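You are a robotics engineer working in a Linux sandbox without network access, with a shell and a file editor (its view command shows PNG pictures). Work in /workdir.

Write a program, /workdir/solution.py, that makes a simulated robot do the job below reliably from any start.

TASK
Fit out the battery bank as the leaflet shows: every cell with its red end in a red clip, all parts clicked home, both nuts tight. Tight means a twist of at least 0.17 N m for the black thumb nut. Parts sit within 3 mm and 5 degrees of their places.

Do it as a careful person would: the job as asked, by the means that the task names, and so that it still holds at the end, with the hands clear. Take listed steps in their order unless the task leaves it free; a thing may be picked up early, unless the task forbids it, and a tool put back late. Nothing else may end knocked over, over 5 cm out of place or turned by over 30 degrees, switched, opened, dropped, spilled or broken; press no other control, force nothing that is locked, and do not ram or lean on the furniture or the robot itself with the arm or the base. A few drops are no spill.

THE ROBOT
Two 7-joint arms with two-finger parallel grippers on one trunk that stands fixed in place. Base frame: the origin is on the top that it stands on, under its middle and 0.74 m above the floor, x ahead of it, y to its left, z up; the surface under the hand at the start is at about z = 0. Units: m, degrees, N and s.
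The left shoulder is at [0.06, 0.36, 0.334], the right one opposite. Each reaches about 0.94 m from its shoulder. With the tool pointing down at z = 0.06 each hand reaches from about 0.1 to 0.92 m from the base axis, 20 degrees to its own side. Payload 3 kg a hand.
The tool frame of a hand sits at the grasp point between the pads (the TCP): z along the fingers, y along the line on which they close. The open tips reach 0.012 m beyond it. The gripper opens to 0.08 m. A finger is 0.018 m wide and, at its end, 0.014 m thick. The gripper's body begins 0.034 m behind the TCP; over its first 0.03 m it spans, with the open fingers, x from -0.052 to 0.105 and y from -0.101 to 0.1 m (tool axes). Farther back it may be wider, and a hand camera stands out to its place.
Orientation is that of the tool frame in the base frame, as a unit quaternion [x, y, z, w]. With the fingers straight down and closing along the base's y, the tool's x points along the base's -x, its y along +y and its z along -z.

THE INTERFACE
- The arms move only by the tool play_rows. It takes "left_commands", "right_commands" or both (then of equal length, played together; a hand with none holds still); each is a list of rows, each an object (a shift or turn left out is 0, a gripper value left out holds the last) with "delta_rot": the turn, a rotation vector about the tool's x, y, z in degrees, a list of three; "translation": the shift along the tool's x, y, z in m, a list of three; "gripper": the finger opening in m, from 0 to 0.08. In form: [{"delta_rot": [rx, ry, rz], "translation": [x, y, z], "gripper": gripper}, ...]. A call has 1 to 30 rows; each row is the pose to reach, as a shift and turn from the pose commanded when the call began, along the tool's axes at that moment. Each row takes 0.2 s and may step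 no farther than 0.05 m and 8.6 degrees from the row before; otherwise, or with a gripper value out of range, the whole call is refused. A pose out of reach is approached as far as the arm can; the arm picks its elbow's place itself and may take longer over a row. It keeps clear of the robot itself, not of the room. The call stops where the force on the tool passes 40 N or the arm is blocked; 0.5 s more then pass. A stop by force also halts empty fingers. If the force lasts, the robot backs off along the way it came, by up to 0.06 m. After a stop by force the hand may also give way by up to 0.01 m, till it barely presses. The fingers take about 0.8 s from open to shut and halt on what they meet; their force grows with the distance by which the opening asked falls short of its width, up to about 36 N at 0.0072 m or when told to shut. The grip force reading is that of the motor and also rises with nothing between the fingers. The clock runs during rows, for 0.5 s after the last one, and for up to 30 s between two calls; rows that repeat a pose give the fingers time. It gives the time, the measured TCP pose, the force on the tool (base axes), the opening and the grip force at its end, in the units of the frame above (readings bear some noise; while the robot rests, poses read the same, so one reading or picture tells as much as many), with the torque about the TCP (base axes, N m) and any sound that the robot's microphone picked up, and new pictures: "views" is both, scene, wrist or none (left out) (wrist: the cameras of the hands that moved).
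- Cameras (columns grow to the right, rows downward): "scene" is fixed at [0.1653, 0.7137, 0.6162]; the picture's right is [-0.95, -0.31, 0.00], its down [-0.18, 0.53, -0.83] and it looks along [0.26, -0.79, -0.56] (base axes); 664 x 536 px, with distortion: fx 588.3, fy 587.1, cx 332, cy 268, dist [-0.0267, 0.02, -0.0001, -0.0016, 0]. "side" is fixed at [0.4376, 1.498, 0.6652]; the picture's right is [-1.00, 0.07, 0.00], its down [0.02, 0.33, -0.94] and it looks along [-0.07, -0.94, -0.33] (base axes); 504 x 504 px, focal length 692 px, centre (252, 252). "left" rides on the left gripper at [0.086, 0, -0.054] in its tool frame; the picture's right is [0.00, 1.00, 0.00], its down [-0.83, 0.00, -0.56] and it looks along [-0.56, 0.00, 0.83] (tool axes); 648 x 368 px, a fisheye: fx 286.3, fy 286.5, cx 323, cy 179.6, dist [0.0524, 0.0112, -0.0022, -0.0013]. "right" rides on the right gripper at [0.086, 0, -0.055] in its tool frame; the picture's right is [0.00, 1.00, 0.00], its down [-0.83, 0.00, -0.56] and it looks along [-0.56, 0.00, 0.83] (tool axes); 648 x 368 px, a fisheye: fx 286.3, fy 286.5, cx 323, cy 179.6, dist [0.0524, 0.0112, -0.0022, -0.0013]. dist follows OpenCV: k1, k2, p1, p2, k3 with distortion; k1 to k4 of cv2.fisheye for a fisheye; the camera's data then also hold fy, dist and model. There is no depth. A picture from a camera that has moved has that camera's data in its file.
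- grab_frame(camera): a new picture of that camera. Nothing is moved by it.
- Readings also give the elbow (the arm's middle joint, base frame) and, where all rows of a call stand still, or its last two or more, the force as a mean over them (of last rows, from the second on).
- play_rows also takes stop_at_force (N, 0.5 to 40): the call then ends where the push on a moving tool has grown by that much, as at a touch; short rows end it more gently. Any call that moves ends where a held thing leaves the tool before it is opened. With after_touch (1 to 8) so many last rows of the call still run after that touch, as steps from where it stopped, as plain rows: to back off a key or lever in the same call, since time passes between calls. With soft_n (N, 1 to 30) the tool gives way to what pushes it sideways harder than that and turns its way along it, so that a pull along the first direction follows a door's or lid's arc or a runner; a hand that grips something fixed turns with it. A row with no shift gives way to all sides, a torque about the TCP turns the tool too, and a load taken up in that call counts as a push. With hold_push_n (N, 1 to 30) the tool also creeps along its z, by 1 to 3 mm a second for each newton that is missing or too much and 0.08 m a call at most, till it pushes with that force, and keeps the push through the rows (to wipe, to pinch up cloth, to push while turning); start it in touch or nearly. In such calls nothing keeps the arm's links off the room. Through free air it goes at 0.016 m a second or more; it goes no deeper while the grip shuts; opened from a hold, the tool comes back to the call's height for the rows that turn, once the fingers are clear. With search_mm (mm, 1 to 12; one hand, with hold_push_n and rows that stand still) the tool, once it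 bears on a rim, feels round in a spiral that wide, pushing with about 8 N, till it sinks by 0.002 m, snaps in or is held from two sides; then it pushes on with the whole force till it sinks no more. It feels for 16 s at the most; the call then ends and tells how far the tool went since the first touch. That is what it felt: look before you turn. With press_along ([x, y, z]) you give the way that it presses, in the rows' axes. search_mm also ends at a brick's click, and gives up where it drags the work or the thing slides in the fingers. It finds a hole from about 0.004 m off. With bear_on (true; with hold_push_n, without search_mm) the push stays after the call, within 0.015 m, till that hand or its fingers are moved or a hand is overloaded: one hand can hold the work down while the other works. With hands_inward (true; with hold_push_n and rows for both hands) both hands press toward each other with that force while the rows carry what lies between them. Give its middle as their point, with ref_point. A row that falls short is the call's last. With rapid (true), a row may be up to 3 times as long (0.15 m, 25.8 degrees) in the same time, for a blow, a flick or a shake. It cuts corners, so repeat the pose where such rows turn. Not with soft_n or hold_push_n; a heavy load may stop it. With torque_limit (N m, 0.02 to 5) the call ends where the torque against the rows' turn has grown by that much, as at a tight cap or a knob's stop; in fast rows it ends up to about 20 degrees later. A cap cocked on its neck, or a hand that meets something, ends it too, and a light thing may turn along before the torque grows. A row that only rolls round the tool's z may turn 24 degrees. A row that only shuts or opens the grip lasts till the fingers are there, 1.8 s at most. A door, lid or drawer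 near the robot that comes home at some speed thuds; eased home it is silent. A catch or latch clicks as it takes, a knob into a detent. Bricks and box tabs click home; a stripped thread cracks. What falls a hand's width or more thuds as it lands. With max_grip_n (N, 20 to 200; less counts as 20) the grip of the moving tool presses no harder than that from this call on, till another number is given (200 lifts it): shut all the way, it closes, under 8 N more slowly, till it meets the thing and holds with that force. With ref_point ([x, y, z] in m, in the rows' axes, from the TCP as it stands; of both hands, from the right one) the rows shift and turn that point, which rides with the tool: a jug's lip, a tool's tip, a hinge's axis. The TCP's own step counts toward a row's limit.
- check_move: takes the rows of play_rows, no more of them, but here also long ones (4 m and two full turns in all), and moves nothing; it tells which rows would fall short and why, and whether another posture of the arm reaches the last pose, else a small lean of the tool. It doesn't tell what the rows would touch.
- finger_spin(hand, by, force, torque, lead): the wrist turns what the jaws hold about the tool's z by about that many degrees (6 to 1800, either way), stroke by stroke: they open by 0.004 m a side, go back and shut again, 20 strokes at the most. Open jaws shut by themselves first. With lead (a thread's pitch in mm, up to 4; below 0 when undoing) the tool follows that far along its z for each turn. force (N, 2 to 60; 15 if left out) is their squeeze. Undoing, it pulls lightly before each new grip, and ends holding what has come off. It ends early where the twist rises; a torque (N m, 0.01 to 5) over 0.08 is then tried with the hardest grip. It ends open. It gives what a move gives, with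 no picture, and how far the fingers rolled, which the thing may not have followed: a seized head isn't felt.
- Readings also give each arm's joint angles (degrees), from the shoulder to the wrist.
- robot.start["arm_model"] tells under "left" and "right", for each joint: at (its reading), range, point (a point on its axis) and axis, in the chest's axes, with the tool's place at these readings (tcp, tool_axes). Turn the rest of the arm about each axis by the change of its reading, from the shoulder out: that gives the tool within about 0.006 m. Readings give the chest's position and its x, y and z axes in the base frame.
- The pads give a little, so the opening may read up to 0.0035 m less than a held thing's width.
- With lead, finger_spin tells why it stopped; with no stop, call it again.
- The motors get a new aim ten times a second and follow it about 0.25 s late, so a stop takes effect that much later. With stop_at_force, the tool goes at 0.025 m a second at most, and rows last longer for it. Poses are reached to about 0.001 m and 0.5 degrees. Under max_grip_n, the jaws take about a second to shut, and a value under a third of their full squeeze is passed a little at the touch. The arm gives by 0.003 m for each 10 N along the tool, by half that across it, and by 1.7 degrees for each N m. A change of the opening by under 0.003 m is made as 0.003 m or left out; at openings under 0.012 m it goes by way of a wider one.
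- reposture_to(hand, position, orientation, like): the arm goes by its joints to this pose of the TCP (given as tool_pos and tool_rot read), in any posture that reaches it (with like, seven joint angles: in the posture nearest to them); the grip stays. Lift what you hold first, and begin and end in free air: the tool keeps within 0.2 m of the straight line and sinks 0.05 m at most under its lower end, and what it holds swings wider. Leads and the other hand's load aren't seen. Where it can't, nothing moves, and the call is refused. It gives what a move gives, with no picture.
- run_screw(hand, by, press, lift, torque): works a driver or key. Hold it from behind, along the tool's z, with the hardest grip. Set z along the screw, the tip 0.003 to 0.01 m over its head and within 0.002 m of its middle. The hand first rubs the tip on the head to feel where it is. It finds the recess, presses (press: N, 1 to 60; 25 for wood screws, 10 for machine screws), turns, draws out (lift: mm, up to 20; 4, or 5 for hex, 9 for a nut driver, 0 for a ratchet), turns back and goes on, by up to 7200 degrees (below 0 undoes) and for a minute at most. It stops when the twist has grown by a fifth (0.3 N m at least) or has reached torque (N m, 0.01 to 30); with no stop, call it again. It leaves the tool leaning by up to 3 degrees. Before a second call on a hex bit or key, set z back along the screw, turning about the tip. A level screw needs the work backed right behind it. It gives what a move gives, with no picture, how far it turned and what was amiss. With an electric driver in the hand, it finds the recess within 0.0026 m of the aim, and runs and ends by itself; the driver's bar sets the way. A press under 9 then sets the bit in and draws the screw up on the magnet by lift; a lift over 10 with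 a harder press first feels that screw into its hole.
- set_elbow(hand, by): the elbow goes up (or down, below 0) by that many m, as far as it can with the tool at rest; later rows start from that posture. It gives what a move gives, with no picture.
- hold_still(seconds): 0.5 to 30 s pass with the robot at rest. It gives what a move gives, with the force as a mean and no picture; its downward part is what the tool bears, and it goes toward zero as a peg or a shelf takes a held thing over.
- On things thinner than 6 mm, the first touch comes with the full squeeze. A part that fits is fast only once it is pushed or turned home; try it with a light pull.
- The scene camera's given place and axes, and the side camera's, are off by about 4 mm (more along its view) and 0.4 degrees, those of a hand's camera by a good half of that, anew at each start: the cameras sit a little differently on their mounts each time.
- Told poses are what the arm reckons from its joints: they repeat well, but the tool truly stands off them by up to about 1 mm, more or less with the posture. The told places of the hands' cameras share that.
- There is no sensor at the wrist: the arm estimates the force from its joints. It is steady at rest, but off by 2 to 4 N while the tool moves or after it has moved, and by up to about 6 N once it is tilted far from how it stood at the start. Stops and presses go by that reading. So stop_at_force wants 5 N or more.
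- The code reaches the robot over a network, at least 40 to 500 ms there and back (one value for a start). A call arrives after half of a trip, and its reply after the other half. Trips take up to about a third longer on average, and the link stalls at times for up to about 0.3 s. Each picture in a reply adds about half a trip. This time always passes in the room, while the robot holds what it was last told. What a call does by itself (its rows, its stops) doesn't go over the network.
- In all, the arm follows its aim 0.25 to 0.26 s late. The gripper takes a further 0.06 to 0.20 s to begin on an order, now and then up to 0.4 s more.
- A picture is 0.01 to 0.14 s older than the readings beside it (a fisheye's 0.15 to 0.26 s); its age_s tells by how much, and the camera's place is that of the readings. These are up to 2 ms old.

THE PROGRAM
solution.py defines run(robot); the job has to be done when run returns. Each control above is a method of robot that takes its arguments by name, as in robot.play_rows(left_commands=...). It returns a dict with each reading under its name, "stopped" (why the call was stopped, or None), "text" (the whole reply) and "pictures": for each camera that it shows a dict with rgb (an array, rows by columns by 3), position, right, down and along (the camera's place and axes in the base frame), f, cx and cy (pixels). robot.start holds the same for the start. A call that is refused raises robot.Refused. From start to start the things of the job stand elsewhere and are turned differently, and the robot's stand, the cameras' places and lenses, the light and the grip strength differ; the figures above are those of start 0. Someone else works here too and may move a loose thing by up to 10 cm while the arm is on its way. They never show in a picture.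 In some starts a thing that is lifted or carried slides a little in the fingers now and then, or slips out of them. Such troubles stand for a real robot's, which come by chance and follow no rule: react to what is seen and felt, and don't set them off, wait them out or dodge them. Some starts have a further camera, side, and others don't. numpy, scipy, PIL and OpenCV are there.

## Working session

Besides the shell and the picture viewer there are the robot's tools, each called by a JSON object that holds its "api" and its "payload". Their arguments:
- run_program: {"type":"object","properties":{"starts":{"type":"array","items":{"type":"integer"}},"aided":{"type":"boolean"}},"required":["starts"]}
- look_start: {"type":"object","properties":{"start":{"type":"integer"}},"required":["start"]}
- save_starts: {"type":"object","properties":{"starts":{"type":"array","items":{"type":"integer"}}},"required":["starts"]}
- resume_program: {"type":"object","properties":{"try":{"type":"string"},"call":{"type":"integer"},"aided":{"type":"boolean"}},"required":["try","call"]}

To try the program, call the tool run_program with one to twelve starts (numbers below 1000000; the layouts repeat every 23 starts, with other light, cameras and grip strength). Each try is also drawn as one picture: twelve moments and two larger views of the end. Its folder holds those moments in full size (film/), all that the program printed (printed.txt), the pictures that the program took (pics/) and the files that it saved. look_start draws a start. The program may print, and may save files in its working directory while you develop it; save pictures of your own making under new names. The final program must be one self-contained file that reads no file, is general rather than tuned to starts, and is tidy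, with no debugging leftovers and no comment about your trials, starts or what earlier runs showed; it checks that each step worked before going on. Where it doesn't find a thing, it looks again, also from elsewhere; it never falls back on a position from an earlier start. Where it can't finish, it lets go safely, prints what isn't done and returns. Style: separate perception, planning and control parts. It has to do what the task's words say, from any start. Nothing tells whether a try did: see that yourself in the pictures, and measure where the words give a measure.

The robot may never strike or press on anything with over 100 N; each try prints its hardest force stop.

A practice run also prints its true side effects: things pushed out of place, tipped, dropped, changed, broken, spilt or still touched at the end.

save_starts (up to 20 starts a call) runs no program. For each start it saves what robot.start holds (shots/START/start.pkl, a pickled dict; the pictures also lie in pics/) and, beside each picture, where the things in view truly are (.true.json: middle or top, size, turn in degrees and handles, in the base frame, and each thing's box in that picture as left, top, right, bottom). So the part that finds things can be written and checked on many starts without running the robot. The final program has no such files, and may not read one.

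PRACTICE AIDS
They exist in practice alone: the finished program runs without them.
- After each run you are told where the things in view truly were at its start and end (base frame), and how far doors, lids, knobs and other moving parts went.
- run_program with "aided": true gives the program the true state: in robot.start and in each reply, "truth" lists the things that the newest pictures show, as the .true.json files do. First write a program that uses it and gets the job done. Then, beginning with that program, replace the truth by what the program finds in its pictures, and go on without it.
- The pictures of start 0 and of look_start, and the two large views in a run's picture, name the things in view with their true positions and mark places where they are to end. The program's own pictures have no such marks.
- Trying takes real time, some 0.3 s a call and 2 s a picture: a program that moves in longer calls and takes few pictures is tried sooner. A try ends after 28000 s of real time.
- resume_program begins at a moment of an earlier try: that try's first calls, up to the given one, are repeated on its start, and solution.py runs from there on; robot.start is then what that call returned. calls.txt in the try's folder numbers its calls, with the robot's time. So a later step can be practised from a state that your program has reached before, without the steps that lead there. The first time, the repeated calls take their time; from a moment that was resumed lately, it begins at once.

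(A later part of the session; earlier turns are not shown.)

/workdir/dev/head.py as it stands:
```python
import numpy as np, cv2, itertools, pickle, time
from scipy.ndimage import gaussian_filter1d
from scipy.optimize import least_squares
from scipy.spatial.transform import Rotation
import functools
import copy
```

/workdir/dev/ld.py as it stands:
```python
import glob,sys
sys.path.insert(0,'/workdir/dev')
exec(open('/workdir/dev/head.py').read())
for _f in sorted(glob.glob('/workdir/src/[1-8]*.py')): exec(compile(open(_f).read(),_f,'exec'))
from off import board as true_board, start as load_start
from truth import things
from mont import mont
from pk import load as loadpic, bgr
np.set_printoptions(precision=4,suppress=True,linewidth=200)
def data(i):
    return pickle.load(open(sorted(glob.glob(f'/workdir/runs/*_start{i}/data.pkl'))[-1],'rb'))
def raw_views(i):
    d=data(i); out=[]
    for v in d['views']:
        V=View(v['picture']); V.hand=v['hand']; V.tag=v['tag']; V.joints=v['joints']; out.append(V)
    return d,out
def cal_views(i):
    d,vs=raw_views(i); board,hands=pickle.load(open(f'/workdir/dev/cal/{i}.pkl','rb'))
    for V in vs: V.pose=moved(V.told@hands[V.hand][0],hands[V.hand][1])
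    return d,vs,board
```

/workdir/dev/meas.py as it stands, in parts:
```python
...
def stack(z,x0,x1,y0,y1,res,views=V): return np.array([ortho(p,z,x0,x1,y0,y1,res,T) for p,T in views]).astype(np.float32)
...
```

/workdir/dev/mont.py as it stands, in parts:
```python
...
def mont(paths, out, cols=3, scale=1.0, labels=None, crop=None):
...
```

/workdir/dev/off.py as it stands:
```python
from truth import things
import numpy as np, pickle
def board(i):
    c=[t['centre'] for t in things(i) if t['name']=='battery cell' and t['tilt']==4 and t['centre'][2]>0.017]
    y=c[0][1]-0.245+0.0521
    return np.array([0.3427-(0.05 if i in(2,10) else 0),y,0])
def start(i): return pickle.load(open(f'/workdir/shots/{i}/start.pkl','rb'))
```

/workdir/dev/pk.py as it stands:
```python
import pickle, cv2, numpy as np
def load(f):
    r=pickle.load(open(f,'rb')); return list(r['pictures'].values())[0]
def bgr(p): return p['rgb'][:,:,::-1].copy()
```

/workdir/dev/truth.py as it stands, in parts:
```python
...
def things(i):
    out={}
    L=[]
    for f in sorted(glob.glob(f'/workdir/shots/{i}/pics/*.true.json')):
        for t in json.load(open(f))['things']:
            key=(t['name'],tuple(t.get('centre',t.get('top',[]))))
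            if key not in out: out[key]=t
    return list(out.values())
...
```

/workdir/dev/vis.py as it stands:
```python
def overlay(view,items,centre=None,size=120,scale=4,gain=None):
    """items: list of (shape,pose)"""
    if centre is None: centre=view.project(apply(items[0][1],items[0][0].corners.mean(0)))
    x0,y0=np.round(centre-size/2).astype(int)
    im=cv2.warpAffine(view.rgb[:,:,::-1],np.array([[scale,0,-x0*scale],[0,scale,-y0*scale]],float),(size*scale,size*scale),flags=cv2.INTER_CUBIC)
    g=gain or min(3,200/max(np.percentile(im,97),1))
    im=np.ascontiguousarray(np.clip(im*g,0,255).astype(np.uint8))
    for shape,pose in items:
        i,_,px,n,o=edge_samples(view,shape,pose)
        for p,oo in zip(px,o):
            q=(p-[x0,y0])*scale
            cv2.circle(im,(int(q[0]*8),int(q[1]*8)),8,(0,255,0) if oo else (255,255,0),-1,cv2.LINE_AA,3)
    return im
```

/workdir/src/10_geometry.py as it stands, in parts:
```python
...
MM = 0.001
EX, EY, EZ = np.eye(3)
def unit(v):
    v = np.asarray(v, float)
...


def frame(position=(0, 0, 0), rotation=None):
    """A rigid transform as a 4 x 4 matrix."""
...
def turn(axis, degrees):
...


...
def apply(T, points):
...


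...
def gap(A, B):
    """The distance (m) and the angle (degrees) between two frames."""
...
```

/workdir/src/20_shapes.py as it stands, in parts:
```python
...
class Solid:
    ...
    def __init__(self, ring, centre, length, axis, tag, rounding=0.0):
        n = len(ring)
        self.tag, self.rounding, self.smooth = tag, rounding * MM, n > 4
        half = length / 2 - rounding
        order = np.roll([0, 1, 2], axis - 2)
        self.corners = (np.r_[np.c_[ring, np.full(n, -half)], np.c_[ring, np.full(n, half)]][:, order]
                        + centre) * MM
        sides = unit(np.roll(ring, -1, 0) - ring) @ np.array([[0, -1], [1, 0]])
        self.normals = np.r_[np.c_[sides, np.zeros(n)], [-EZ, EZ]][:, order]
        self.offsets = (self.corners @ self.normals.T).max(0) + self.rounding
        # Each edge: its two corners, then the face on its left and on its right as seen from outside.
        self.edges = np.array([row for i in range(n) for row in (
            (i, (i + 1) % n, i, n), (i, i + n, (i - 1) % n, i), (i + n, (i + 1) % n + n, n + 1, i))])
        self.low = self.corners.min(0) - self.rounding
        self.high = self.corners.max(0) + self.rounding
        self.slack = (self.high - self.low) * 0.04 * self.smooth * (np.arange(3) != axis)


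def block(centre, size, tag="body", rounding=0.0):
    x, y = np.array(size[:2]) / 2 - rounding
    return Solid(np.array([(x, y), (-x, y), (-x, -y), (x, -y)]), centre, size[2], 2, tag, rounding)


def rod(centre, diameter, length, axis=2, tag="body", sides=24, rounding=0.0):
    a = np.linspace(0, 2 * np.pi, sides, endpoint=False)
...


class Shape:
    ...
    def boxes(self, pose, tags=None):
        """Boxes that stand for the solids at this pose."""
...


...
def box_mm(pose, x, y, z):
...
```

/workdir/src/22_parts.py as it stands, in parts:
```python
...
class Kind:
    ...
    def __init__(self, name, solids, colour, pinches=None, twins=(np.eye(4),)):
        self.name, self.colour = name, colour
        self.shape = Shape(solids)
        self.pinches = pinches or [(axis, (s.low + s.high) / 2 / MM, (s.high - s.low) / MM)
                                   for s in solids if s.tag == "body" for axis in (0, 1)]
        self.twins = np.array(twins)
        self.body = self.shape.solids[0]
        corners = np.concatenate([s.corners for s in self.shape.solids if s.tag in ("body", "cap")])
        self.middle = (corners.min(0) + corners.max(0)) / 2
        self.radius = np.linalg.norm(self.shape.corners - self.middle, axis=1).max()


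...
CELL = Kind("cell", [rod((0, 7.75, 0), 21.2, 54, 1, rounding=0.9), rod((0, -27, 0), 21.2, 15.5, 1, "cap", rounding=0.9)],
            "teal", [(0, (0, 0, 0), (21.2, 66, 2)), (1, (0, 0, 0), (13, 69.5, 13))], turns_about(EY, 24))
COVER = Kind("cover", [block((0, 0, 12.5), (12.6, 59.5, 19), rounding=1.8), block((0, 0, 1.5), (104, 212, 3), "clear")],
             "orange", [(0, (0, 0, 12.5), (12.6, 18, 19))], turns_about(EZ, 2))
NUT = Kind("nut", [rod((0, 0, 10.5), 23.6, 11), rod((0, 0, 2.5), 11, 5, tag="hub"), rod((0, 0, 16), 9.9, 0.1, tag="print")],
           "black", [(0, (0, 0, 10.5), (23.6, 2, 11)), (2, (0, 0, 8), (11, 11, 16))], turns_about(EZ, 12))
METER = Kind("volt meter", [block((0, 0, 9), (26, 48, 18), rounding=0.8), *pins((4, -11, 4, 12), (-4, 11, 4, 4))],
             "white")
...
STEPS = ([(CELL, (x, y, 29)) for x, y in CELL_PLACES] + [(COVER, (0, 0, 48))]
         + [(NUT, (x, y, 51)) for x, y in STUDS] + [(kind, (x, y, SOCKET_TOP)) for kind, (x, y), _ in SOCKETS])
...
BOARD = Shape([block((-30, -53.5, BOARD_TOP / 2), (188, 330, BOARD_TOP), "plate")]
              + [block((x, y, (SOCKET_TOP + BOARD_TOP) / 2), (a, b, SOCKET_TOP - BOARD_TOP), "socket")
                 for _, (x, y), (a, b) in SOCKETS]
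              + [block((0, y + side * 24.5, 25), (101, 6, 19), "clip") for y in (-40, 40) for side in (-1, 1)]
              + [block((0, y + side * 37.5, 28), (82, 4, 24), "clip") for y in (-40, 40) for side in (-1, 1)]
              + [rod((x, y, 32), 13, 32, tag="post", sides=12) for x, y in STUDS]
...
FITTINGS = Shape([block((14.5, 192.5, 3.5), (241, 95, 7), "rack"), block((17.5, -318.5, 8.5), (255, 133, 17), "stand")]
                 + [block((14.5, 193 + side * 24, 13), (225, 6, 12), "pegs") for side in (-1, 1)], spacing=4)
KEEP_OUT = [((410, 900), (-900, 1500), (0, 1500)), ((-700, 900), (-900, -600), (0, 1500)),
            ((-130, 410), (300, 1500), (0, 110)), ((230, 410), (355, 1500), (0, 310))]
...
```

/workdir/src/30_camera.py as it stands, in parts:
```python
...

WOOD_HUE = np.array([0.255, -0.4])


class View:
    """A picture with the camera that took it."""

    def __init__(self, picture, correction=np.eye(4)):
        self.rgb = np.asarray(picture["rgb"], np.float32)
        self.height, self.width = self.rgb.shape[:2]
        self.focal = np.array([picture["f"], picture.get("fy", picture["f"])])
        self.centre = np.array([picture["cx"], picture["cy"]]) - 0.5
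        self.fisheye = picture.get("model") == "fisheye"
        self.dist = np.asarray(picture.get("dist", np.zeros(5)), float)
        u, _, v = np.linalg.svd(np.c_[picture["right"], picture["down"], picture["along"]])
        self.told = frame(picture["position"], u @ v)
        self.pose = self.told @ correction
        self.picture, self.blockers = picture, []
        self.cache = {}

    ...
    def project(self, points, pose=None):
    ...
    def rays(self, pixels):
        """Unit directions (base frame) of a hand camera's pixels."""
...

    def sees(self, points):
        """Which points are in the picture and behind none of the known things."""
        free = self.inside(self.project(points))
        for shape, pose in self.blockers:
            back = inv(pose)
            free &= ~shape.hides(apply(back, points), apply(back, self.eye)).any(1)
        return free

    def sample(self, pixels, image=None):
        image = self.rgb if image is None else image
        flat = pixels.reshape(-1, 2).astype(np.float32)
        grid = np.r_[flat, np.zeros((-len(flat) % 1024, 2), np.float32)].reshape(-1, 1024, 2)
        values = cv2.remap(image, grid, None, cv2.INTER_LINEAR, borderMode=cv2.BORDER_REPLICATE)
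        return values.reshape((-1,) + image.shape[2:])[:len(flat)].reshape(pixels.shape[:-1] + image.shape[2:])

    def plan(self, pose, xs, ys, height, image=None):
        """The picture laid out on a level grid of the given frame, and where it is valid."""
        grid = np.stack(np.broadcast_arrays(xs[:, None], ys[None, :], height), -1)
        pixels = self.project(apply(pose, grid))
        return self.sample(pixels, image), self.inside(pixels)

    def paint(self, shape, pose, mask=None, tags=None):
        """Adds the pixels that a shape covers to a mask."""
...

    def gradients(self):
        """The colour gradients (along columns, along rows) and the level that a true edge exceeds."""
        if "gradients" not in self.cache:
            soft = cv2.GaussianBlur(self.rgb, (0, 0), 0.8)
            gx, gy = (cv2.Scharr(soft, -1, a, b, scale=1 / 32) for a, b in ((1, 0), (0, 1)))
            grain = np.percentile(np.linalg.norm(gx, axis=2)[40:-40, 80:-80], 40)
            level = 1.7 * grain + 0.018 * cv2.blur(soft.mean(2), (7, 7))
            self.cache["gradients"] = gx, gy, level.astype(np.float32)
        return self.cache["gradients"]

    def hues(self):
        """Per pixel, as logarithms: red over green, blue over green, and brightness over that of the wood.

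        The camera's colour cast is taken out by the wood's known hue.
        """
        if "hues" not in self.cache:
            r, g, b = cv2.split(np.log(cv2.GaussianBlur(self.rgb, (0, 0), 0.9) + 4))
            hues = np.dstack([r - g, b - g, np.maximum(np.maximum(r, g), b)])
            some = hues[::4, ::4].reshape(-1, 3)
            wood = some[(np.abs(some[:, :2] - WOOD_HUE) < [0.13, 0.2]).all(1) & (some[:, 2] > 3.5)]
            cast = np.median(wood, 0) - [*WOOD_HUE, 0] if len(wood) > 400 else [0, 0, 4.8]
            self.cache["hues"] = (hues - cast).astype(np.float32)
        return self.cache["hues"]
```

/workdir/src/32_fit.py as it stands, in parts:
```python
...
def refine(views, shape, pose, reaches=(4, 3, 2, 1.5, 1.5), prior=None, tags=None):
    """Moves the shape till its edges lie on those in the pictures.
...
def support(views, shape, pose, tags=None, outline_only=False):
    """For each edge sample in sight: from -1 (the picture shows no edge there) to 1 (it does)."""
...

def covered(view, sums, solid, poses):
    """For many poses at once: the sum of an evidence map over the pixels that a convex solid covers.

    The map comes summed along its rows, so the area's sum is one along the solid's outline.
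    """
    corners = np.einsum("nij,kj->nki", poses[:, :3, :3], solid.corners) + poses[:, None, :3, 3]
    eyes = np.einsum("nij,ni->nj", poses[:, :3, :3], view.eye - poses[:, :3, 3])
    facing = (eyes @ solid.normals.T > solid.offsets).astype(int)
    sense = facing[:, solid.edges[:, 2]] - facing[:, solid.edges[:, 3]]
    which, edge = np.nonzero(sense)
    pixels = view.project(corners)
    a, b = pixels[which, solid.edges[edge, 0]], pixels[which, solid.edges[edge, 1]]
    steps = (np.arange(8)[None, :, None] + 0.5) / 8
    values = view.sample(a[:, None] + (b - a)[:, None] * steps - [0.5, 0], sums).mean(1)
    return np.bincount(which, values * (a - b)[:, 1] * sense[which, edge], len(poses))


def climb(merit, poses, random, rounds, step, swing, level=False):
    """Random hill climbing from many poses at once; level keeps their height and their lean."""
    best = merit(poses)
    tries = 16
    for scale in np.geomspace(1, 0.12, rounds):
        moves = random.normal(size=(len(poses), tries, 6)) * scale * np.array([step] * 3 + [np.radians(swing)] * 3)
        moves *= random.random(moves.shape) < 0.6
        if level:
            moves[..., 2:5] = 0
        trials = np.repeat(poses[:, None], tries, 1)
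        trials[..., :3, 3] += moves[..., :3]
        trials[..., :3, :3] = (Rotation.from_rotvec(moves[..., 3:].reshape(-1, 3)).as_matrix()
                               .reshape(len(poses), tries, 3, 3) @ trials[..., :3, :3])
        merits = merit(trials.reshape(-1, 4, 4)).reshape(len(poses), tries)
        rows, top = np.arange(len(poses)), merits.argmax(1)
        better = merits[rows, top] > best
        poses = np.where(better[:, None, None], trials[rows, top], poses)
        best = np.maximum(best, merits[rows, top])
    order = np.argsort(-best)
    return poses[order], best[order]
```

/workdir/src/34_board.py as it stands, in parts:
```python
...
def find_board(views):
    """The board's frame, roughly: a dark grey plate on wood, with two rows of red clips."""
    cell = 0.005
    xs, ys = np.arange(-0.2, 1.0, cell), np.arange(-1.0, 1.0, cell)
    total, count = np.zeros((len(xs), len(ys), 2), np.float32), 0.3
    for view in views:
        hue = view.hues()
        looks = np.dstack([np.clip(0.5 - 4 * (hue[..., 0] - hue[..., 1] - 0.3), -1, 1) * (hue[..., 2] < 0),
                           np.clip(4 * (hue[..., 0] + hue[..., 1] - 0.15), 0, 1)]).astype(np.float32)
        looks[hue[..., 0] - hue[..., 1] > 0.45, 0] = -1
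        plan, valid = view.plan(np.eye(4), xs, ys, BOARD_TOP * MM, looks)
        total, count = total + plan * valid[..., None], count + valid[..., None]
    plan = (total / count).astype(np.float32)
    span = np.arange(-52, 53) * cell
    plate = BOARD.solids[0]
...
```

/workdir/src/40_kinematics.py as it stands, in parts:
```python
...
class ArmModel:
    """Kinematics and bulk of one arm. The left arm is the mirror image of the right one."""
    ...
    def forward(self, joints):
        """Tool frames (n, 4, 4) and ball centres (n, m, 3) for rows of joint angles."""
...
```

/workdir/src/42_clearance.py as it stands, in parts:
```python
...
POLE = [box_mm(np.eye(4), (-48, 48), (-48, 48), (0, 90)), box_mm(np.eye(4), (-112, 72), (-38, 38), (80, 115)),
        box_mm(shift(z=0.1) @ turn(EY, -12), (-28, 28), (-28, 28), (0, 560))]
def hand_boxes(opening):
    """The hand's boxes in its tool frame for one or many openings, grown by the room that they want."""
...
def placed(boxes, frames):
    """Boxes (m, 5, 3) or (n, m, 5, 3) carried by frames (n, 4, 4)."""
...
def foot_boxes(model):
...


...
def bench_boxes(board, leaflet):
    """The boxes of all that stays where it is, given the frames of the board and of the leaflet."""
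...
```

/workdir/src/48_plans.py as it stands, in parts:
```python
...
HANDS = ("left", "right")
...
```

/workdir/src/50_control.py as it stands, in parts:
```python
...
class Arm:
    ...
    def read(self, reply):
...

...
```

View /workdir/view/a.png

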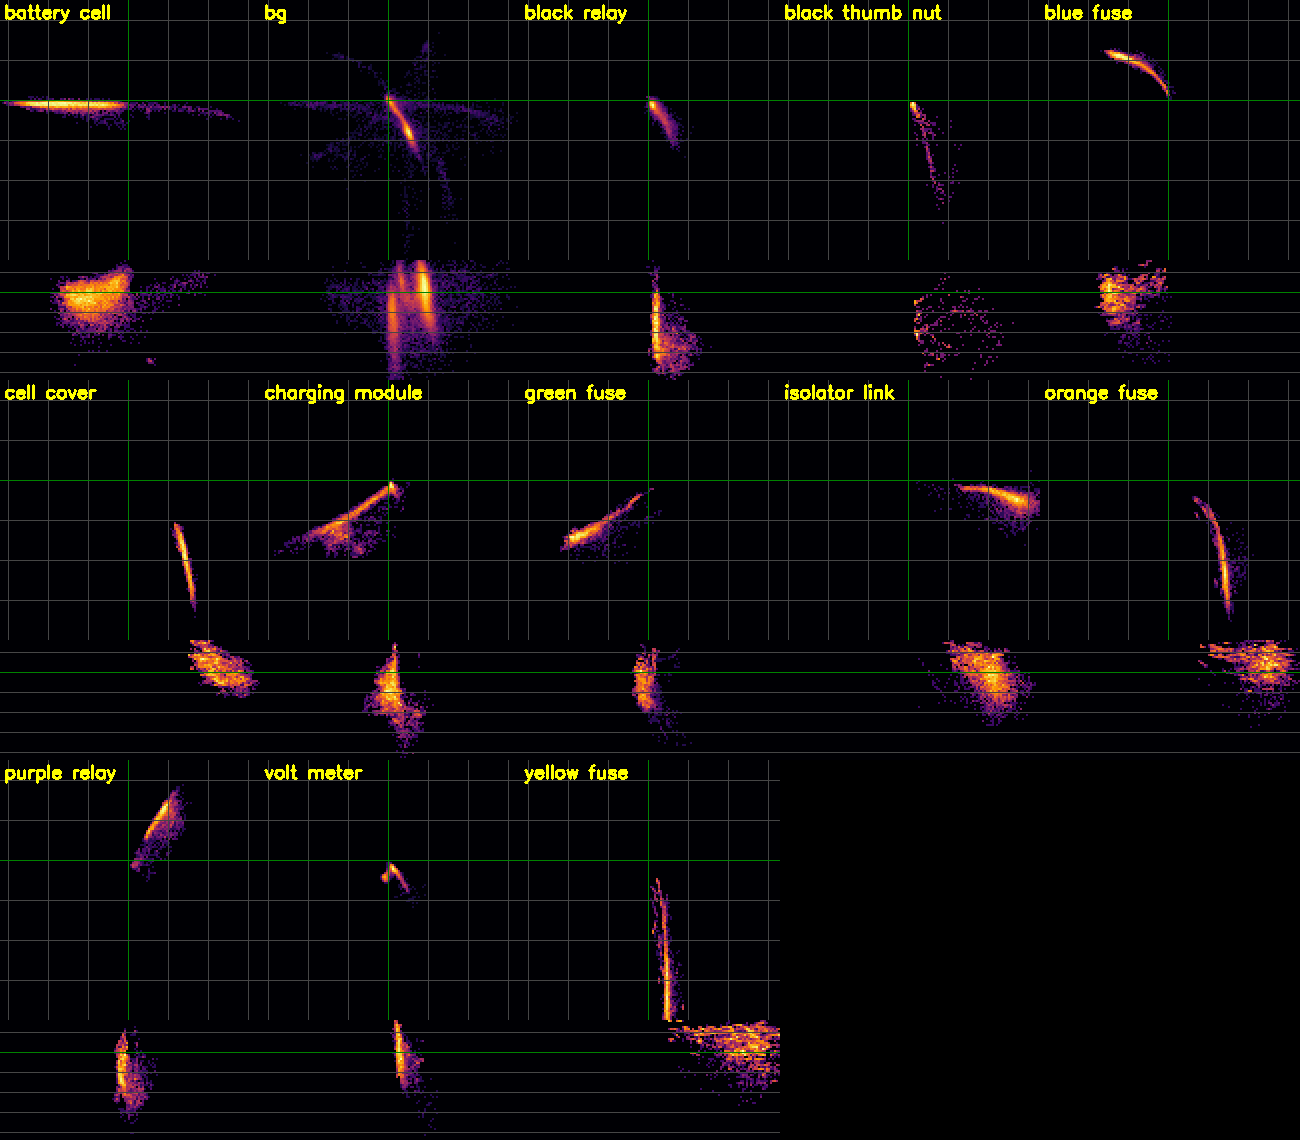

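```bash
cd /workdir; python - <<'E'
s=open('src/30_camera.py').read()
a=s.index('    def hues(self):'); s=s[:a].rstrip()+'\n'
s=s.replace('WOOD_HUE = np.array([0.255, -0.4])\n\n\n','''def ray_depths(eye, rays, boxes, balls):
    """How far each ray goes till it enters each box, then each ball; infinite where it doesn't."""
    start = np.einsum("mij,mj->mi", boxes[:, :3], eye - boxes[:, 3]).astype(np.float32)
    pace = 1 / (rays @ boxes[:, :3].reshape(-1, 3).T + 1e-12).astype(np.float32).reshape(len(rays), -1, 3)
    middle, half = -start * pace, boxes[:, 4].astype(np.float32) * np.abs(pace)
    enter, leave = (middle - half).max(2), (middle + half).min(2)
    ahead = rays @ (balls[:, :3] - eye).T
    inside = balls[:, 3] ** 2 - ((balls[:, :3] - eye) ** 2).sum(1) + ahead ** 2
    depths = np.c_[np.where(enter < leave, enter, -1), np.where(inside > 0, ahead - np.sqrt(np.abs(inside)), -1)]
    return np.where(depths > 0, depths, np.inf)


def remembered(method):
    """Keeps the results of a function of a view with that view."""
    @functools.wraps(method)
    def wrapper(view, *arguments):
        key = (method.__name__, *arguments)
        if key not in view.cache:
            view.cache[key] = method(view, *arguments)
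        return view.cache[key]
    return wrapper


# What the known things in a picture look like: like the bench, of no colour, or of any colour.
WOODEN, GREY, MOTLEY = range(3)


''')
s=s.replace('''    """A picture with the camera that took it."""''','''    """A picture with the camera that took it, and the boxes and balls of the known things before it."""''')
s=s.replace('''        self.picture, self.blockers = picture, []
''','''        self.boxes, self.tones, self.balls = np.zeros((0, 5, 3)), np.zeros(0, int), np.zeros((0, 4))
''')
a=s.index('    def sees(self'); b=s.index('    def sample(self')
s=s[:a]+'''    def sees(self, points):
        """Which points are in the picture and behind none of the known things."""
        free = self.inside(self.project(points))
        if len(self.boxes) and free.any():
            sight = points[free] - self.eye
            depths = ray_depths(self.eye, unit(sight), self.boxes, self.balls).min(1)
            free[free] = depths > np.linalg.norm(sight, axis=1) - 0.0015
        return free

    @remembered
    def backdrop(self):
        """Per pixel: how far off the first known thing is, and its tone."""
        stride = 4
        pixels = np.stack(np.meshgrid(np.arange(0, self.width, stride), np.arange(0, self.height, stride)), -1) + 1.5
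        depths = ray_depths(self.eye, self.rays(pixels.reshape(-1, 2)), self.boxes, self.balls)
        depth = np.where(self.inside(pixels, 0), depths.min(1).reshape(pixels.shape[:2]), 0)
        tone = np.r_[self.tones, np.full(len(self.balls), GREY)][depths.argmin(1)].reshape(depth.shape)
        grown = (-cv2.dilate(-np.minimum(depth, 9).astype(np.float32), None),
                 cv2.dilate(np.where(depth < 9, tone, WOODEN).astype(np.uint8), None))
        return [cv2.resize(a, (self.width, self.height), interpolation=cv2.INTER_NEAREST) for a in grown]

'''+s[b:]
a=s.index('    def gradients(self')
s=s[:a]+'''    @remembered
    def gradients(self):
        """The colour gradients (along columns, along rows) and the level that a true edge exceeds."""
        soft = cv2.GaussianBlur(self.rgb, (0, 0), 0.8)
        gx, gy = (cv2.Scharr(soft, -1, a, b, scale=1 / 32) for a, b in ((1, 0), (0, 1)))
        grain = np.percentile(np.linalg.norm(gx, axis=2)[40:-40, 80:-80], 40)
        return gx, gy, (1.7 * grain + 0.018 * cv2.blur(soft.mean(2), (7, 7))).astype(np.float32)
'''
open('src/30_camera.py','w').write(s)
s=open('src/34_board.py').read()
s=s.replace('hue = view.hues()','hue = hues(view)')
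open('src/34_board.py','w').write(s)
E
cat > src/31_colour.py <<'E'


# ======================================================================================
# Perception: colours
# ======================================================================================

# A hue is the logarithms of red over green and of blue over green. Each colour runs along a line
# of hues, from pale in a glare to deep in the shade.
HUES = {"wood": [(0.2, -0.31), (0.37, -0.65)], "grey": [(0.0, 0.0), (0.12, -0.18)],
        "teal": [(-0.3, -0.05), (-1.6, -0.03)], "blue": [(-0.1, 0.25), (-0.3, 0.45), (-0.9, 0.62)],
        "green": [(-0.15, -0.24), (-0.45, -0.55), (-1.2, -0.9)], "purple": [(0.2, 0.2), (0.6, 0.75)],
        "red": [(0.6, -0.1), (1.1, -0.17), (1.7, -0.4)], "yellow": [(0.14, -0.55), (0.23, -0.95), (0.26, -2.2)],
        "orange": [(0.45, -0.36), (0.62, -0.6), (0.75, -1.05), (0.82, -1.8)]}
WOOD_HUE = np.array([0.255, -0.4])


@functools.cache
def hue_table(colour):
    """For a grid of hues: from -1 (plainly another colour) to 1 (plainly this one)."""
    grid = np.stack(np.meshgrid(*[np.linspace(-2.5, 2.5, 251)] * 2), -1)
    away = {}
    for name, line in HUES.items():
        points = np.concatenate([np.linspace(a, b, 30) for a, b in zip(line, line[1:])])
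        away[name] = KDTree(points).query(grid)[0]
    own = np.minimum(away.pop("wood"), away.pop("grey")) if colour == "plain" else away.pop(colour)
    return np.clip((np.min(list(away.values()), 0) - own) / 0.1, -1, 1).astype(np.float32)


@remembered
def hues(view):
    """Per pixel: its hue and the logarithm of its brightness over the wood's. The wood shows the camera's cast."""
    r, g, b = cv2.split(np.log(cv2.GaussianBlur(view.rgb, (0, 0), 0.9) + 4))
    raw = np.dstack([r - g, b - g, np.maximum(np.maximum(r, g), b)])
    some = raw[::4, ::4].reshape(-1, 3)
    wood = some[(np.abs(some[:, :2] - WOOD_HUE) < [0.13, 0.2]).all(1) & (some[:, 2] > 3.5)]
    return (raw - (np.median(wood, 0) - [*WOOD_HUE, 0] if len(wood) > 400 else [0, 0, 4.8])).astype(np.float32)


@remembered
def against_wood(view):
    """Per pixel: by how much it is paler, and by how much brighter, than the wood round it."""
    hue = hues(view)
    weight = ((evidence(view, "wood") > 0.5) & (hue[..., 2] > -1.1)).astype(np.float32)
    small = cv2.resize(np.dstack([hue * weight[..., None], weight]), None, fx=1 / 8, fy=1 / 8, interpolation=cv2.INTER_AREA)
    small = cv2.GaussianBlur(small, (0, 0), 2.5) + np.float32([*WOOD_HUE, 0, 1]) * 0.002
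    apart = hue - cv2.resize(small[..., :3] / small[..., 3:], (view.width, view.height))
    return 0.84 * apart[..., 1] - 0.54 * apart[..., 0], apart[..., 2]


@remembered
def evidence(view, colour):
    """Per pixel: from -1 (it is not of this colour) to 1 (it is)."""
    if colour not in ("black", "white", "metal"):
        return cv2.remap(hue_table(colour), (hues(view)[..., :2] + 2.5) * 50, None, cv2.INTER_LINEAR,
                         borderMode=cv2.BORDER_REPLICATE)
    paler, brighter = against_wood(view)
    pale = (paler - 0.1) / 0.05
    if colour == "white":
        fits = np.minimum(pale, (brighter + 0.65) / 0.2)
    elif colour == "black":
        fits = np.maximum(np.minimum(pale, (-0.1 - brighter) / 0.2), (-0.8 - brighter) / 0.2)
    else:
        fits = np.maximum(pale, (np.abs(brighter + 0.15) - 0.55) / 0.2)
    return np.minimum(np.clip(fits, -1, 1), evidence(view, "plain"))


def telling(view, colour, distance):
    """The pixels that can tell of a thing of this colour at this distance: nothing before it, nothing like it behind."""
    depth, tone = view.backdrop()
    return (depth > distance) & (tone < (MOTLEY if colour in HUES else GREY))
E
sed -i 's/^from scipy.spatial.transform/from scipy.spatial import KDTree\nfrom scipy.spatial.transform/' dev/head.py
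cd dev; cat > v2.py <<'E'
from ld import *
d,vs,B=cal_views(int(sys.argv[1]))
ims=[]
for tag,col in (('volt meter','white'),('black relay','black'),('yellow fuse','yellow'),('orange fuse','orange')):
    for V in [v for v in vs if v.tag==tag][:3]:
        t=[t for t in d['truth'] if t['name']==tag][0]; c=V.project(t['centre'])
        pix=np.stack(np.meshgrid(np.arange(-60,60,0.75)+c[0],np.arange(-60,60,0.75)+c[1]),-1)
        g=lambda e:np.repeat((V.sample(pix,e)[...,None]*127+128),3,2).astype(np.uint8)
        ims.append(np.hstack([np.clip(V.sample(pix)[...,::-1]*1.6,0,255).astype(np.uint8),g(evidence(V,col)),g(evidence(V,'metal'))]))
mont(ims,'/workdir/view/a.png',cols=3)
E
python v2.py 6
```

```text
(no output)
```

View /workdir/view/a.png

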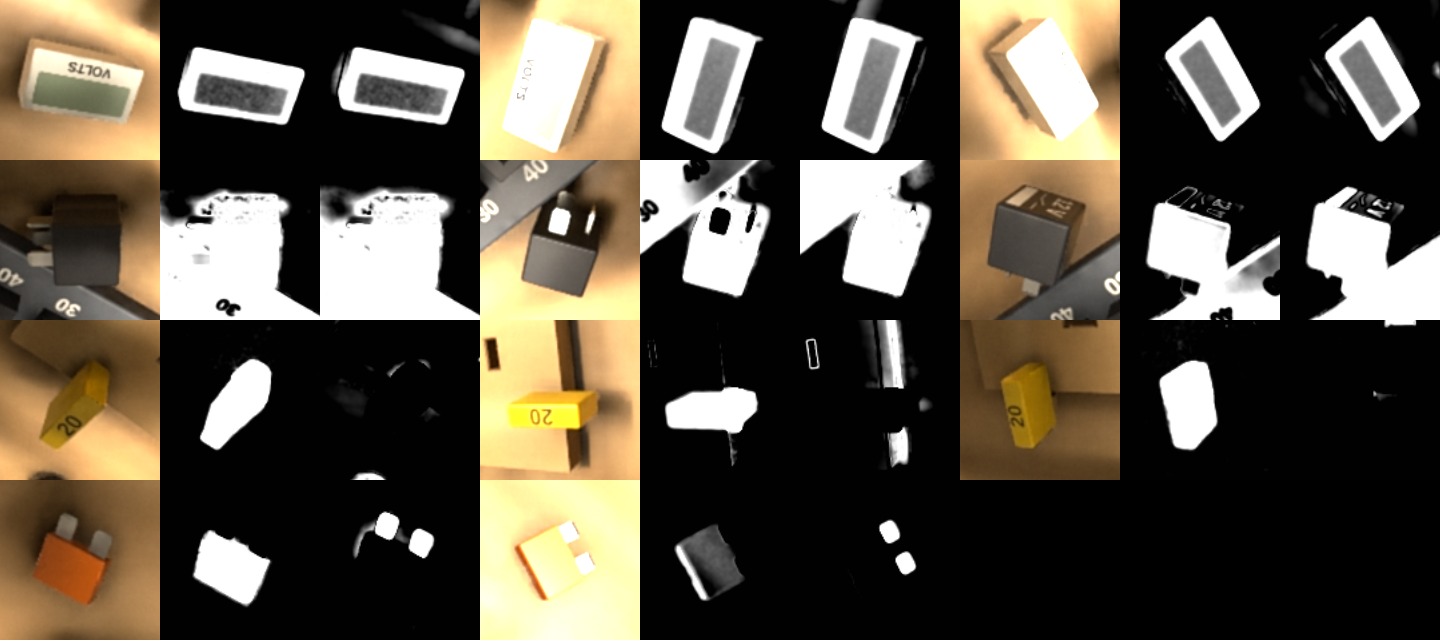

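```bash
cd /workdir; python - <<'E'
s=open('src/31_colour.py').read()
s=s.replace('"grey": [(0.0, 0.0), (0.12, -0.18)]','"grey": [(-0.03, -0.2), (0.0, 0.0), (0.12, -0.18)]')
open('src/31_colour.py','w').write(s)
s=open('src/32_fit.py').read()
a=s.index('def covered'); b=s.index('def climb')
s=s[:a]+'''def covered(view, sums, solid, poses, sides=1.0):
    """For many poses at once: the sum of an evidence map over the pixels that a convex solid covers.

    The map comes summed along its rows, so a face's sum is one along its edges. Upright faces count by sides.
    """
    turns = poses[:, :3, :3]
    eyes = np.einsum("nij,ni->nj", turns, view.eye - poses[:, :3, 3])
    facing = (eyes @ solid.normals.T > solid.offsets) * np.clip(sides + 1.5 * turns[:, 2] @ solid.normals.T, sides, 1)
    sense = facing[:, solid.edges[:, 2]] - facing[:, solid.edges[:, 3]]
    which, edge = np.nonzero(sense)
    pixels = view.project(solid.corners @ turns.swapaxes(1, 2) + poses[:, None, :3, 3])
    a, b = pixels[which, solid.edges[edge, 0]], pixels[which, solid.edges[edge, 1]]
    steps = (np.arange(6)[None, :, None] + 0.5) / 6
    values = view.sample(a[:, None] + (b - a)[:, None] * steps - [0.5, 0], sums).mean(1)
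    return np.bincount(which, values * (a - b)[:, 1] * sense[which, edge], len(poses))


'''+s[b:]
open('src/32_fit.py','w').write(s)

s=open('src/20_shapes.py').read()
s=s.replace('''        self.tag, self.rounding, self.smooth = tag, rounding * MM, n > 4
''','''        self.tag, self.rounding, self.smooth, self.axis = tag, rounding * MM, n > 4, axis
''')
s=s.replace('''(np.arange(3) != axis)

''','''(np.arange(3) != axis)
        self.middle, self.size = (self.low + self.high) / 2, self.high - self.low

    def rough(self, origin):
        """A like solid with few and sharp edges, placed from another origin."""
        middle, size = (self.middle - origin) / MM, self.size / MM
        return rod(middle, size[self.axis - 1], size[self.axis], self.axis, sides=8) if self.smooth else block(middle, size)

''',1)
open('src/20_shapes.py','w').write(s)
s=open('src/22_parts.py').read()
s=s.replace('''[(axis, (s.low + s.high) / 2 / MM, (s.high - s.low) / MM)
                                   for s in solids if s.tag == "body" for axis in (0, 1)]''','''[(axis, s.middle / MM, s.size / MM) for s in solids if s.tag == "body" for axis in (0, 1)]''')
s=s.replace('''        corners = np.concatenate([s.corners for s in self.shape.solids if s.tag in ("body", "cap")])
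        self.middle = (corners.min(0) + corners.max(0)) / 2
''','''        painted = [s for s in solids if s.tag in ("body", "cap")]
        low, high = np.min([s.low for s in painted], 0), np.max([s.high for s in painted], 0)
        self.middle, self.size = (low + high) / 2, high - low
        self.patches = [(s.rough(self.middle), colour if s.tag == "body" else "red") for s in painted]
''')
open('src/22_parts.py','w').write(s)
E
cat > src/36_poses.py <<'E'


# ======================================================================================
# Perception: how a part lies
# ======================================================================================

CUBE_TURNS = np.array([frame(rotation=R) for R in Rotation.create_group("O").as_matrix()])
# How far the colours that the shade takes away can be trusted on a part's upright faces.
SIDES = {"white": 0.0, "black": 0.6}


def colour_merit(kind, views, spot):
    """A function of many frames at the part's middle: the area (mm2) of its colours that it covers, less that of others."""
    layers = []
    for view in views:
        distance = np.linalg.norm(view.eye - spot)
        for solid, colour in kind.patches:
            image = evidence(view, colour) * telling(view, colour, distance - 0.008)
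            layers.append((view, np.cumsum(image, 1) * np.float32((distance / view.focal[0] / MM) ** 2 / len(views)),
                           solid, SIDES.get(colour, 1.0)))
    return lambda frames: sum(covered(view, sums, solid, frames, sides) for view, sums, solid, sides in layers)


def lookalikes(kind, pose):
    """The poses at which the part's body fills the same room, one for each way that its pins and print may lie."""
    found = []
    for T in CUBE_TURNS:
        T = frame(kind.middle) @ T @ frame(-kind.middle)
        if (np.abs(np.abs(T[:3, :3]) @ kind.size - kind.size).max() < 0.003
                and not any(np.abs(other @ kind.twins - T).max((1, 2)).min() < 1e-6 for other in found)):
            found.append(T)
    return pose @ np.array(found)


def on_bench(kind, pose):
    """A prior for refine: a part that comes near the bench rests on it."""
    grounded = kind.shape.lowest(pose) < 0.003
    return lambda other: np.array([kind.shape.lowest(other) / 0.0004 * grounded])


def likelihood(kind, views, pose, merit):
    """How well a pose explains the pictures and rests on something, in mm2 of colour or their worth in edges."""
    lowest = kind.shape.lowest(pose) / MM
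    return (merit((pose @ frame(kind.middle))[None])[0] + 3 * support(views, kind.shape, pose).sum() / len(views)
            - 40 * max(-1 - lowest, 0) - 8 * np.clip(lowest - 2, 0, 5))


def fit_part(kind, views, spot, random, thorough=True):
    """Poses of a part near a spot with their likelihoods, best first."""
    merit = colour_merit(kind, views, spot)
    corners = np.concatenate([solid.corners for solid, _ in kind.patches])

    def plausible(frames):
        lowest = (frames[:, 2, :3] @ corners.T).min(1) + frames[:, 2, 3]
        level = np.abs(frames[:, 2, :3]).max(1)
        return merit(frames) - 6e4 * np.maximum(-lowest, 0) - 2e3 * np.maximum(lowest - 0.011, 0) + 150 * (level - 1)

    count = 600 if thorough else 300
    frames = np.array([turn(EZ, yaw) for yaw in random.uniform(0, 360, count)]) @ random.choice(CUBE_TURNS, count)
    frames[::5, :3, :3] = Rotation.random(count // 5, random).as_matrix()
    frames[:, :2, 3] = spot[:2] + random.normal(size=(count, 2)) * 0.005
    frames[:, 2, 3] = random.choice([0, 0, 0.01, 0.017], count) - (frames[:, 2, :3] @ corners.T).min(1)
    frames = frames[np.argsort(-plausible(frames))[:count // 25]]
    frames, _ = climb(plausible, frames, random, 8, 0.005, 20, level=True)
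    frames, merits = climb(plausible, frames[:count // 50], random, 16, 0.003, 14)
    distinct = []
    for pose in frames[merits > merits[0] - 0.25 * abs(merits[0])] @ frame(-kind.middle):
        if len(distinct) < (4 if thorough else 1) and not any(
                min(gap(other @ twin, pose)[1] for twin in kind.twins) < 10 for seen in distinct for other in lookalikes(kind, seen)):
            distinct.append(pose)
    tried = []
    for pose in distinct:
        pose = refine(views, kind.shape, pose, (4, 3, 2), tags=("body", "cap"))[0] if thorough else pose
        tried += [(likelihood(kind, views, other, merit), other) for other in lookalikes(kind, pose)]
    tried.sort(key=lambda t: -t[0])
    if thorough:
        poses = [refine(views, kind.shape, pose, (3, 2, 1.5, 1.5), on_bench(kind, pose))[0] for _, pose in tried[:5]]
        tried = sorted(((likelihood(kind, views, pose, merit), pose) for pose in poses), key=lambda t: -t[0])
    return tried
E
cat >> dev/ld.py <<'E'
KINDS={k.name:k for k,_ in STEPS}; KINDS.update({'battery cell':CELL,'cell cover':COVER,'black thumb nut':NUT})
_M={h:ArmModel(load_start(0),h) for h in HANDS}
def dress(V,B,leaf=None):
    boxes=BOARD.boxes(B); tones=[GREY]*len(boxes)
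    f=FITTINGS.boxes(B); boxes+=f; tones+=[WOODEN]*len(f)
    f=[box_mm(B,*z) for z in KEEP_OUT]+POLE+foot_boxes(_M['left'])+foot_boxes(_M['right'])
    if leaf is not None: f+=bench_boxes(B,leaf)[-1:]
    balls=[]
    for h,(q,w,T) in V.joints.items():
        f+=list(placed(hand_boxes(w+0),T[None])[0]); balls.append(np.c_[_M[h].forward(q)[1][0],ArmModel.RADIUS][:-2 if h==V.hand else None])
    V.boxes=np.array(boxes+f); V.tones=np.array(tones+[MOTLEY]*len(f)); V.balls=np.concatenate(balls); V.cache={}
    return V
def true_centre(kind,pose):
    lo=np.min([s.low for s in kind.shape.solids],0); hi=np.max([s.high for s in kind.shape.solids],0)
    return apply(pose,(lo+hi)/2)
E
cat > dev/p1.py <<'E'
from ld import *
exec(open('vis.py').read())
rng=np.random.default_rng(0); ims=[];L=[]
for i in map(int,sys.argv[1].split(',')):
    d,vs,B=cal_views(i); out={}; line=''
    for t in d['truth']:
        k=KINDS[t['name']]
        if k in(CELL,COVER,NUT) or k.name in out: continue
        c=np.array(t['centre']); use=[dress(v,B) for v in vs if v.tag==t['name']]
        if not use: continue
        t0=time.time(); r=fit_part(k,use,c+[0.003,-0.003,0],rng); p=r[0][1]; out[k.name]=p
        rival=[s for s,q in r if min(gap(p@tw,q)[1] for tw in k.twins)>15]
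        e=(true_centre(k,p)-c)*1000; tilt=np.degrees(np.arccos(np.clip(p[2,2],-1,1)))
        bad=np.linalg.norm(e)>2 or abs(tilt-t['tilt'])>4
        if bad or len(sys.argv)>2: 
            line+=f"\n  {k.name} n{len(use)} e{e.round(1)} tilt {tilt:.0f}/{t['tilt']} s {r[0][0]:.0f} rival {max(rival+[0]):.0f} {time.time()-t0:.1f}s"
            for v in use: ims.append(overlay(v,[(k.shape,p)],size=100,scale=2)); L.append(f'{i} {k.name[:9]}')
        for v in use: v.cache={}
    print(i,line,flush=True); pickle.dump(out,open(f'cal/p{i}.pkl','wb'))
if ims: mont(ims[:54],'/workdir/view/a.png',cols=9,labels=L)
E
cd dev; python p1.py 6 all
```

```text
6 
  yellow fuse n3 e[-0.5 -2.1  0.1] tilt 1/0 s 752 rival 575 0.7s
  green fuse n3 e[-0.8 -2.4 -0.2] tilt 88/90 s 896 rival 572 0.6s
  orange fuse n2 e[-1.1 -2.5 -0.3] tilt 91/90 s 529 rival 260 0.5s
  blue fuse n3 e[-1.1 -1.  -1.1] tilt 90/90 s 890 rival 663 0.5s
  black relay n3 e[ 0.1 -2.7  1.1] tilt 90/90 s 1022 rival 921 1.0s
  purple relay n3 e[-0.5 -1.5  0.3] tilt 89/90 s 1386 rival 1261 0.8s
  volt meter n3 e[-0.5 -1.7 -0.1] tilt 0/0 s 1630 rival 1629 0.6s
  charging module n3 e[-0.2 -1.7 -0. ] tilt 3/0 s 446 rival 158 0.7s
  isolator link n3 e[ 0.7 -1.3 -0.2] tilt 92/90 s 1201 rival 559 0.9s
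```

View /workdir/view/a.png

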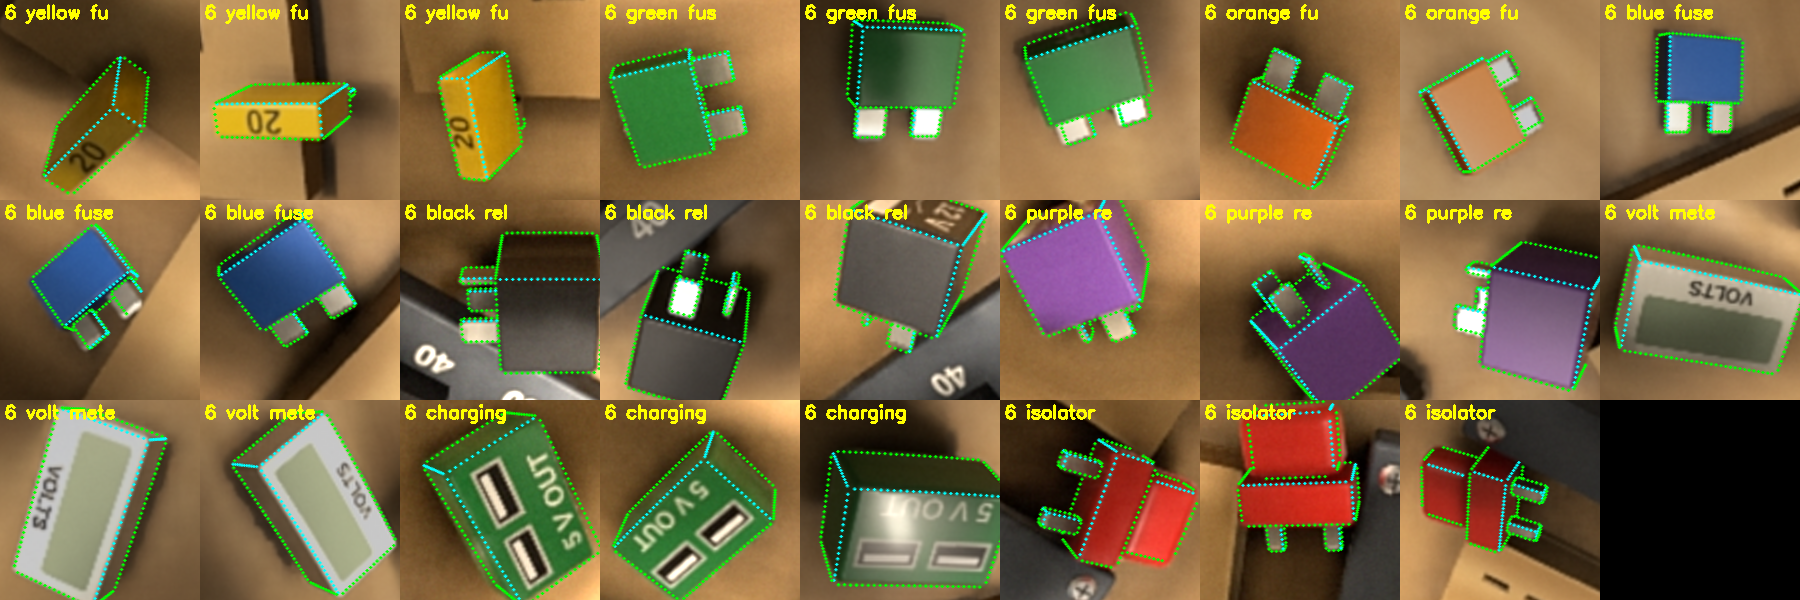

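```bash
cd /workdir/dev; sed -i 's/norm(e)>2 or abs(tilt-t\[.tilt.\])>4/norm(e)>3.5 or abs(tilt-t["tilt"])>4.5/' p1.py; python p1.py 0,1,2,3,4,5,7,8,9,10,11,12,13,14,15,16,17,18,19,20,21,22 | tr -d '\n' | sed 's/s\([0-9]\)/s\n\1/g'
```

```text
0 1   isolator link n3 e[-0.6 -2.1 11.7] tilt 6/96 s 489 rival 458 0.7s
2 3   volt meter n3 e[-0.5 -2.1  6.9] tilt 173/90 s 874 rival 866 0.6s  isolator link n3 e[-3.6 -0.7 11.4] tilt 177/96 s 442 rival 300 0.7s
4 5   volt meter n3 e[-4.1  1.5  0.7] tilt 42/0 s 1387 rival 1374 0.7s  charging module n3 e[0.8 0.8 9.3] tilt 178/0 s 1280 rival 1261 0.7s  isolator link n3 e[-0.8 -1.   7.7] tilt 90/96 s 369 rival 350 0.6s
7   volt meter n3 e[ 1.7 -1.9  6.8] tilt 178/90 s 882 rival 874 0.5s
8   green fuse n3 e[-1.8 -2.1  2.1] tilt 84/90 s 772 rival 611 0.5s  volt meter n3 e[ 0.5 -0.7  0.6] tilt 4/90 s 1068 rival 1068 0.6s  isolator link n3 e[-2.4 -3.5 11.9] tilt 176/96 s 528 rival 496 0.7s
9   isolator link n3 e[-4.4 -0.  11.8] tilt 175/96 s 593 rival 582 0.7s
10   isolator link n3 e[0.8 1.1 6.9] tilt 96/96 s 545 rival 534 0.7s
11   orange fuse n2 e[ 1.2 -0.5  3.1] tilt 103/90 s 786 rival 547 0.3s  volt meter n3 e[-0.1 -1.4  0.4] tilt 2/90 s 1003 rival 982 0.6s
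12   volt meter n3 e[ 1.2 -2.6 -0.1] tilt 22/43 s 948 rival 937 0.5s  isolator link n3 e[-1.7  1.8 13. ] tilt 15/96 s 443 rival 416 0.7s
13   volt meter n3 e[1.8 0.9 0.5] tilt 2/90 s 1134 rival 1133 0.6s  isolator link n3 e[-4.2 -0.2 12.2] tilt 175/96 s 593 rival 479 0.6s
14   charging module n3 e[0.3 0.1 9.1] tilt 177/0 s 884 rival 853 0.7s  isolator link n3 e[-0.5  0.4  0.7] tilt 90/96 s 683 rival 416 0.7s
15   isolator link n2 e[ 4.5 -0.  13. ] tilt 161/96 s 609 rival 585 0.5s
16 17   volt meter n3 e[ 1.8 -1.1 -1.2] tilt 1/90 s 822 rival 816 0.5s
18   volt meter n3 e[ 0.3  0.2 -0.7] tilt 0/90 s 1090 rival 1076 0.7s
19   isolator link n3 e[ 5.8 -4.2  8. ] tilt 16/107 s 637 rival 515 0.6s
20   volt meter n3 e[ 1.  -0.7 -0.2] tilt 1/90 s 986 rival 983 0.5s  isolator link n3 e[0.2 0.6 7.2] tilt 96/96 s 398 rival 346 0.7s
21   isolator link n3 e[-1.1  1.6 11.7] tilt 22/96 s 485 rival 310 0.7s
22   isolator link n3 e[ 3.6 -2.7 12.9] tilt 173/96 s 316 rival 269 0.6s
```

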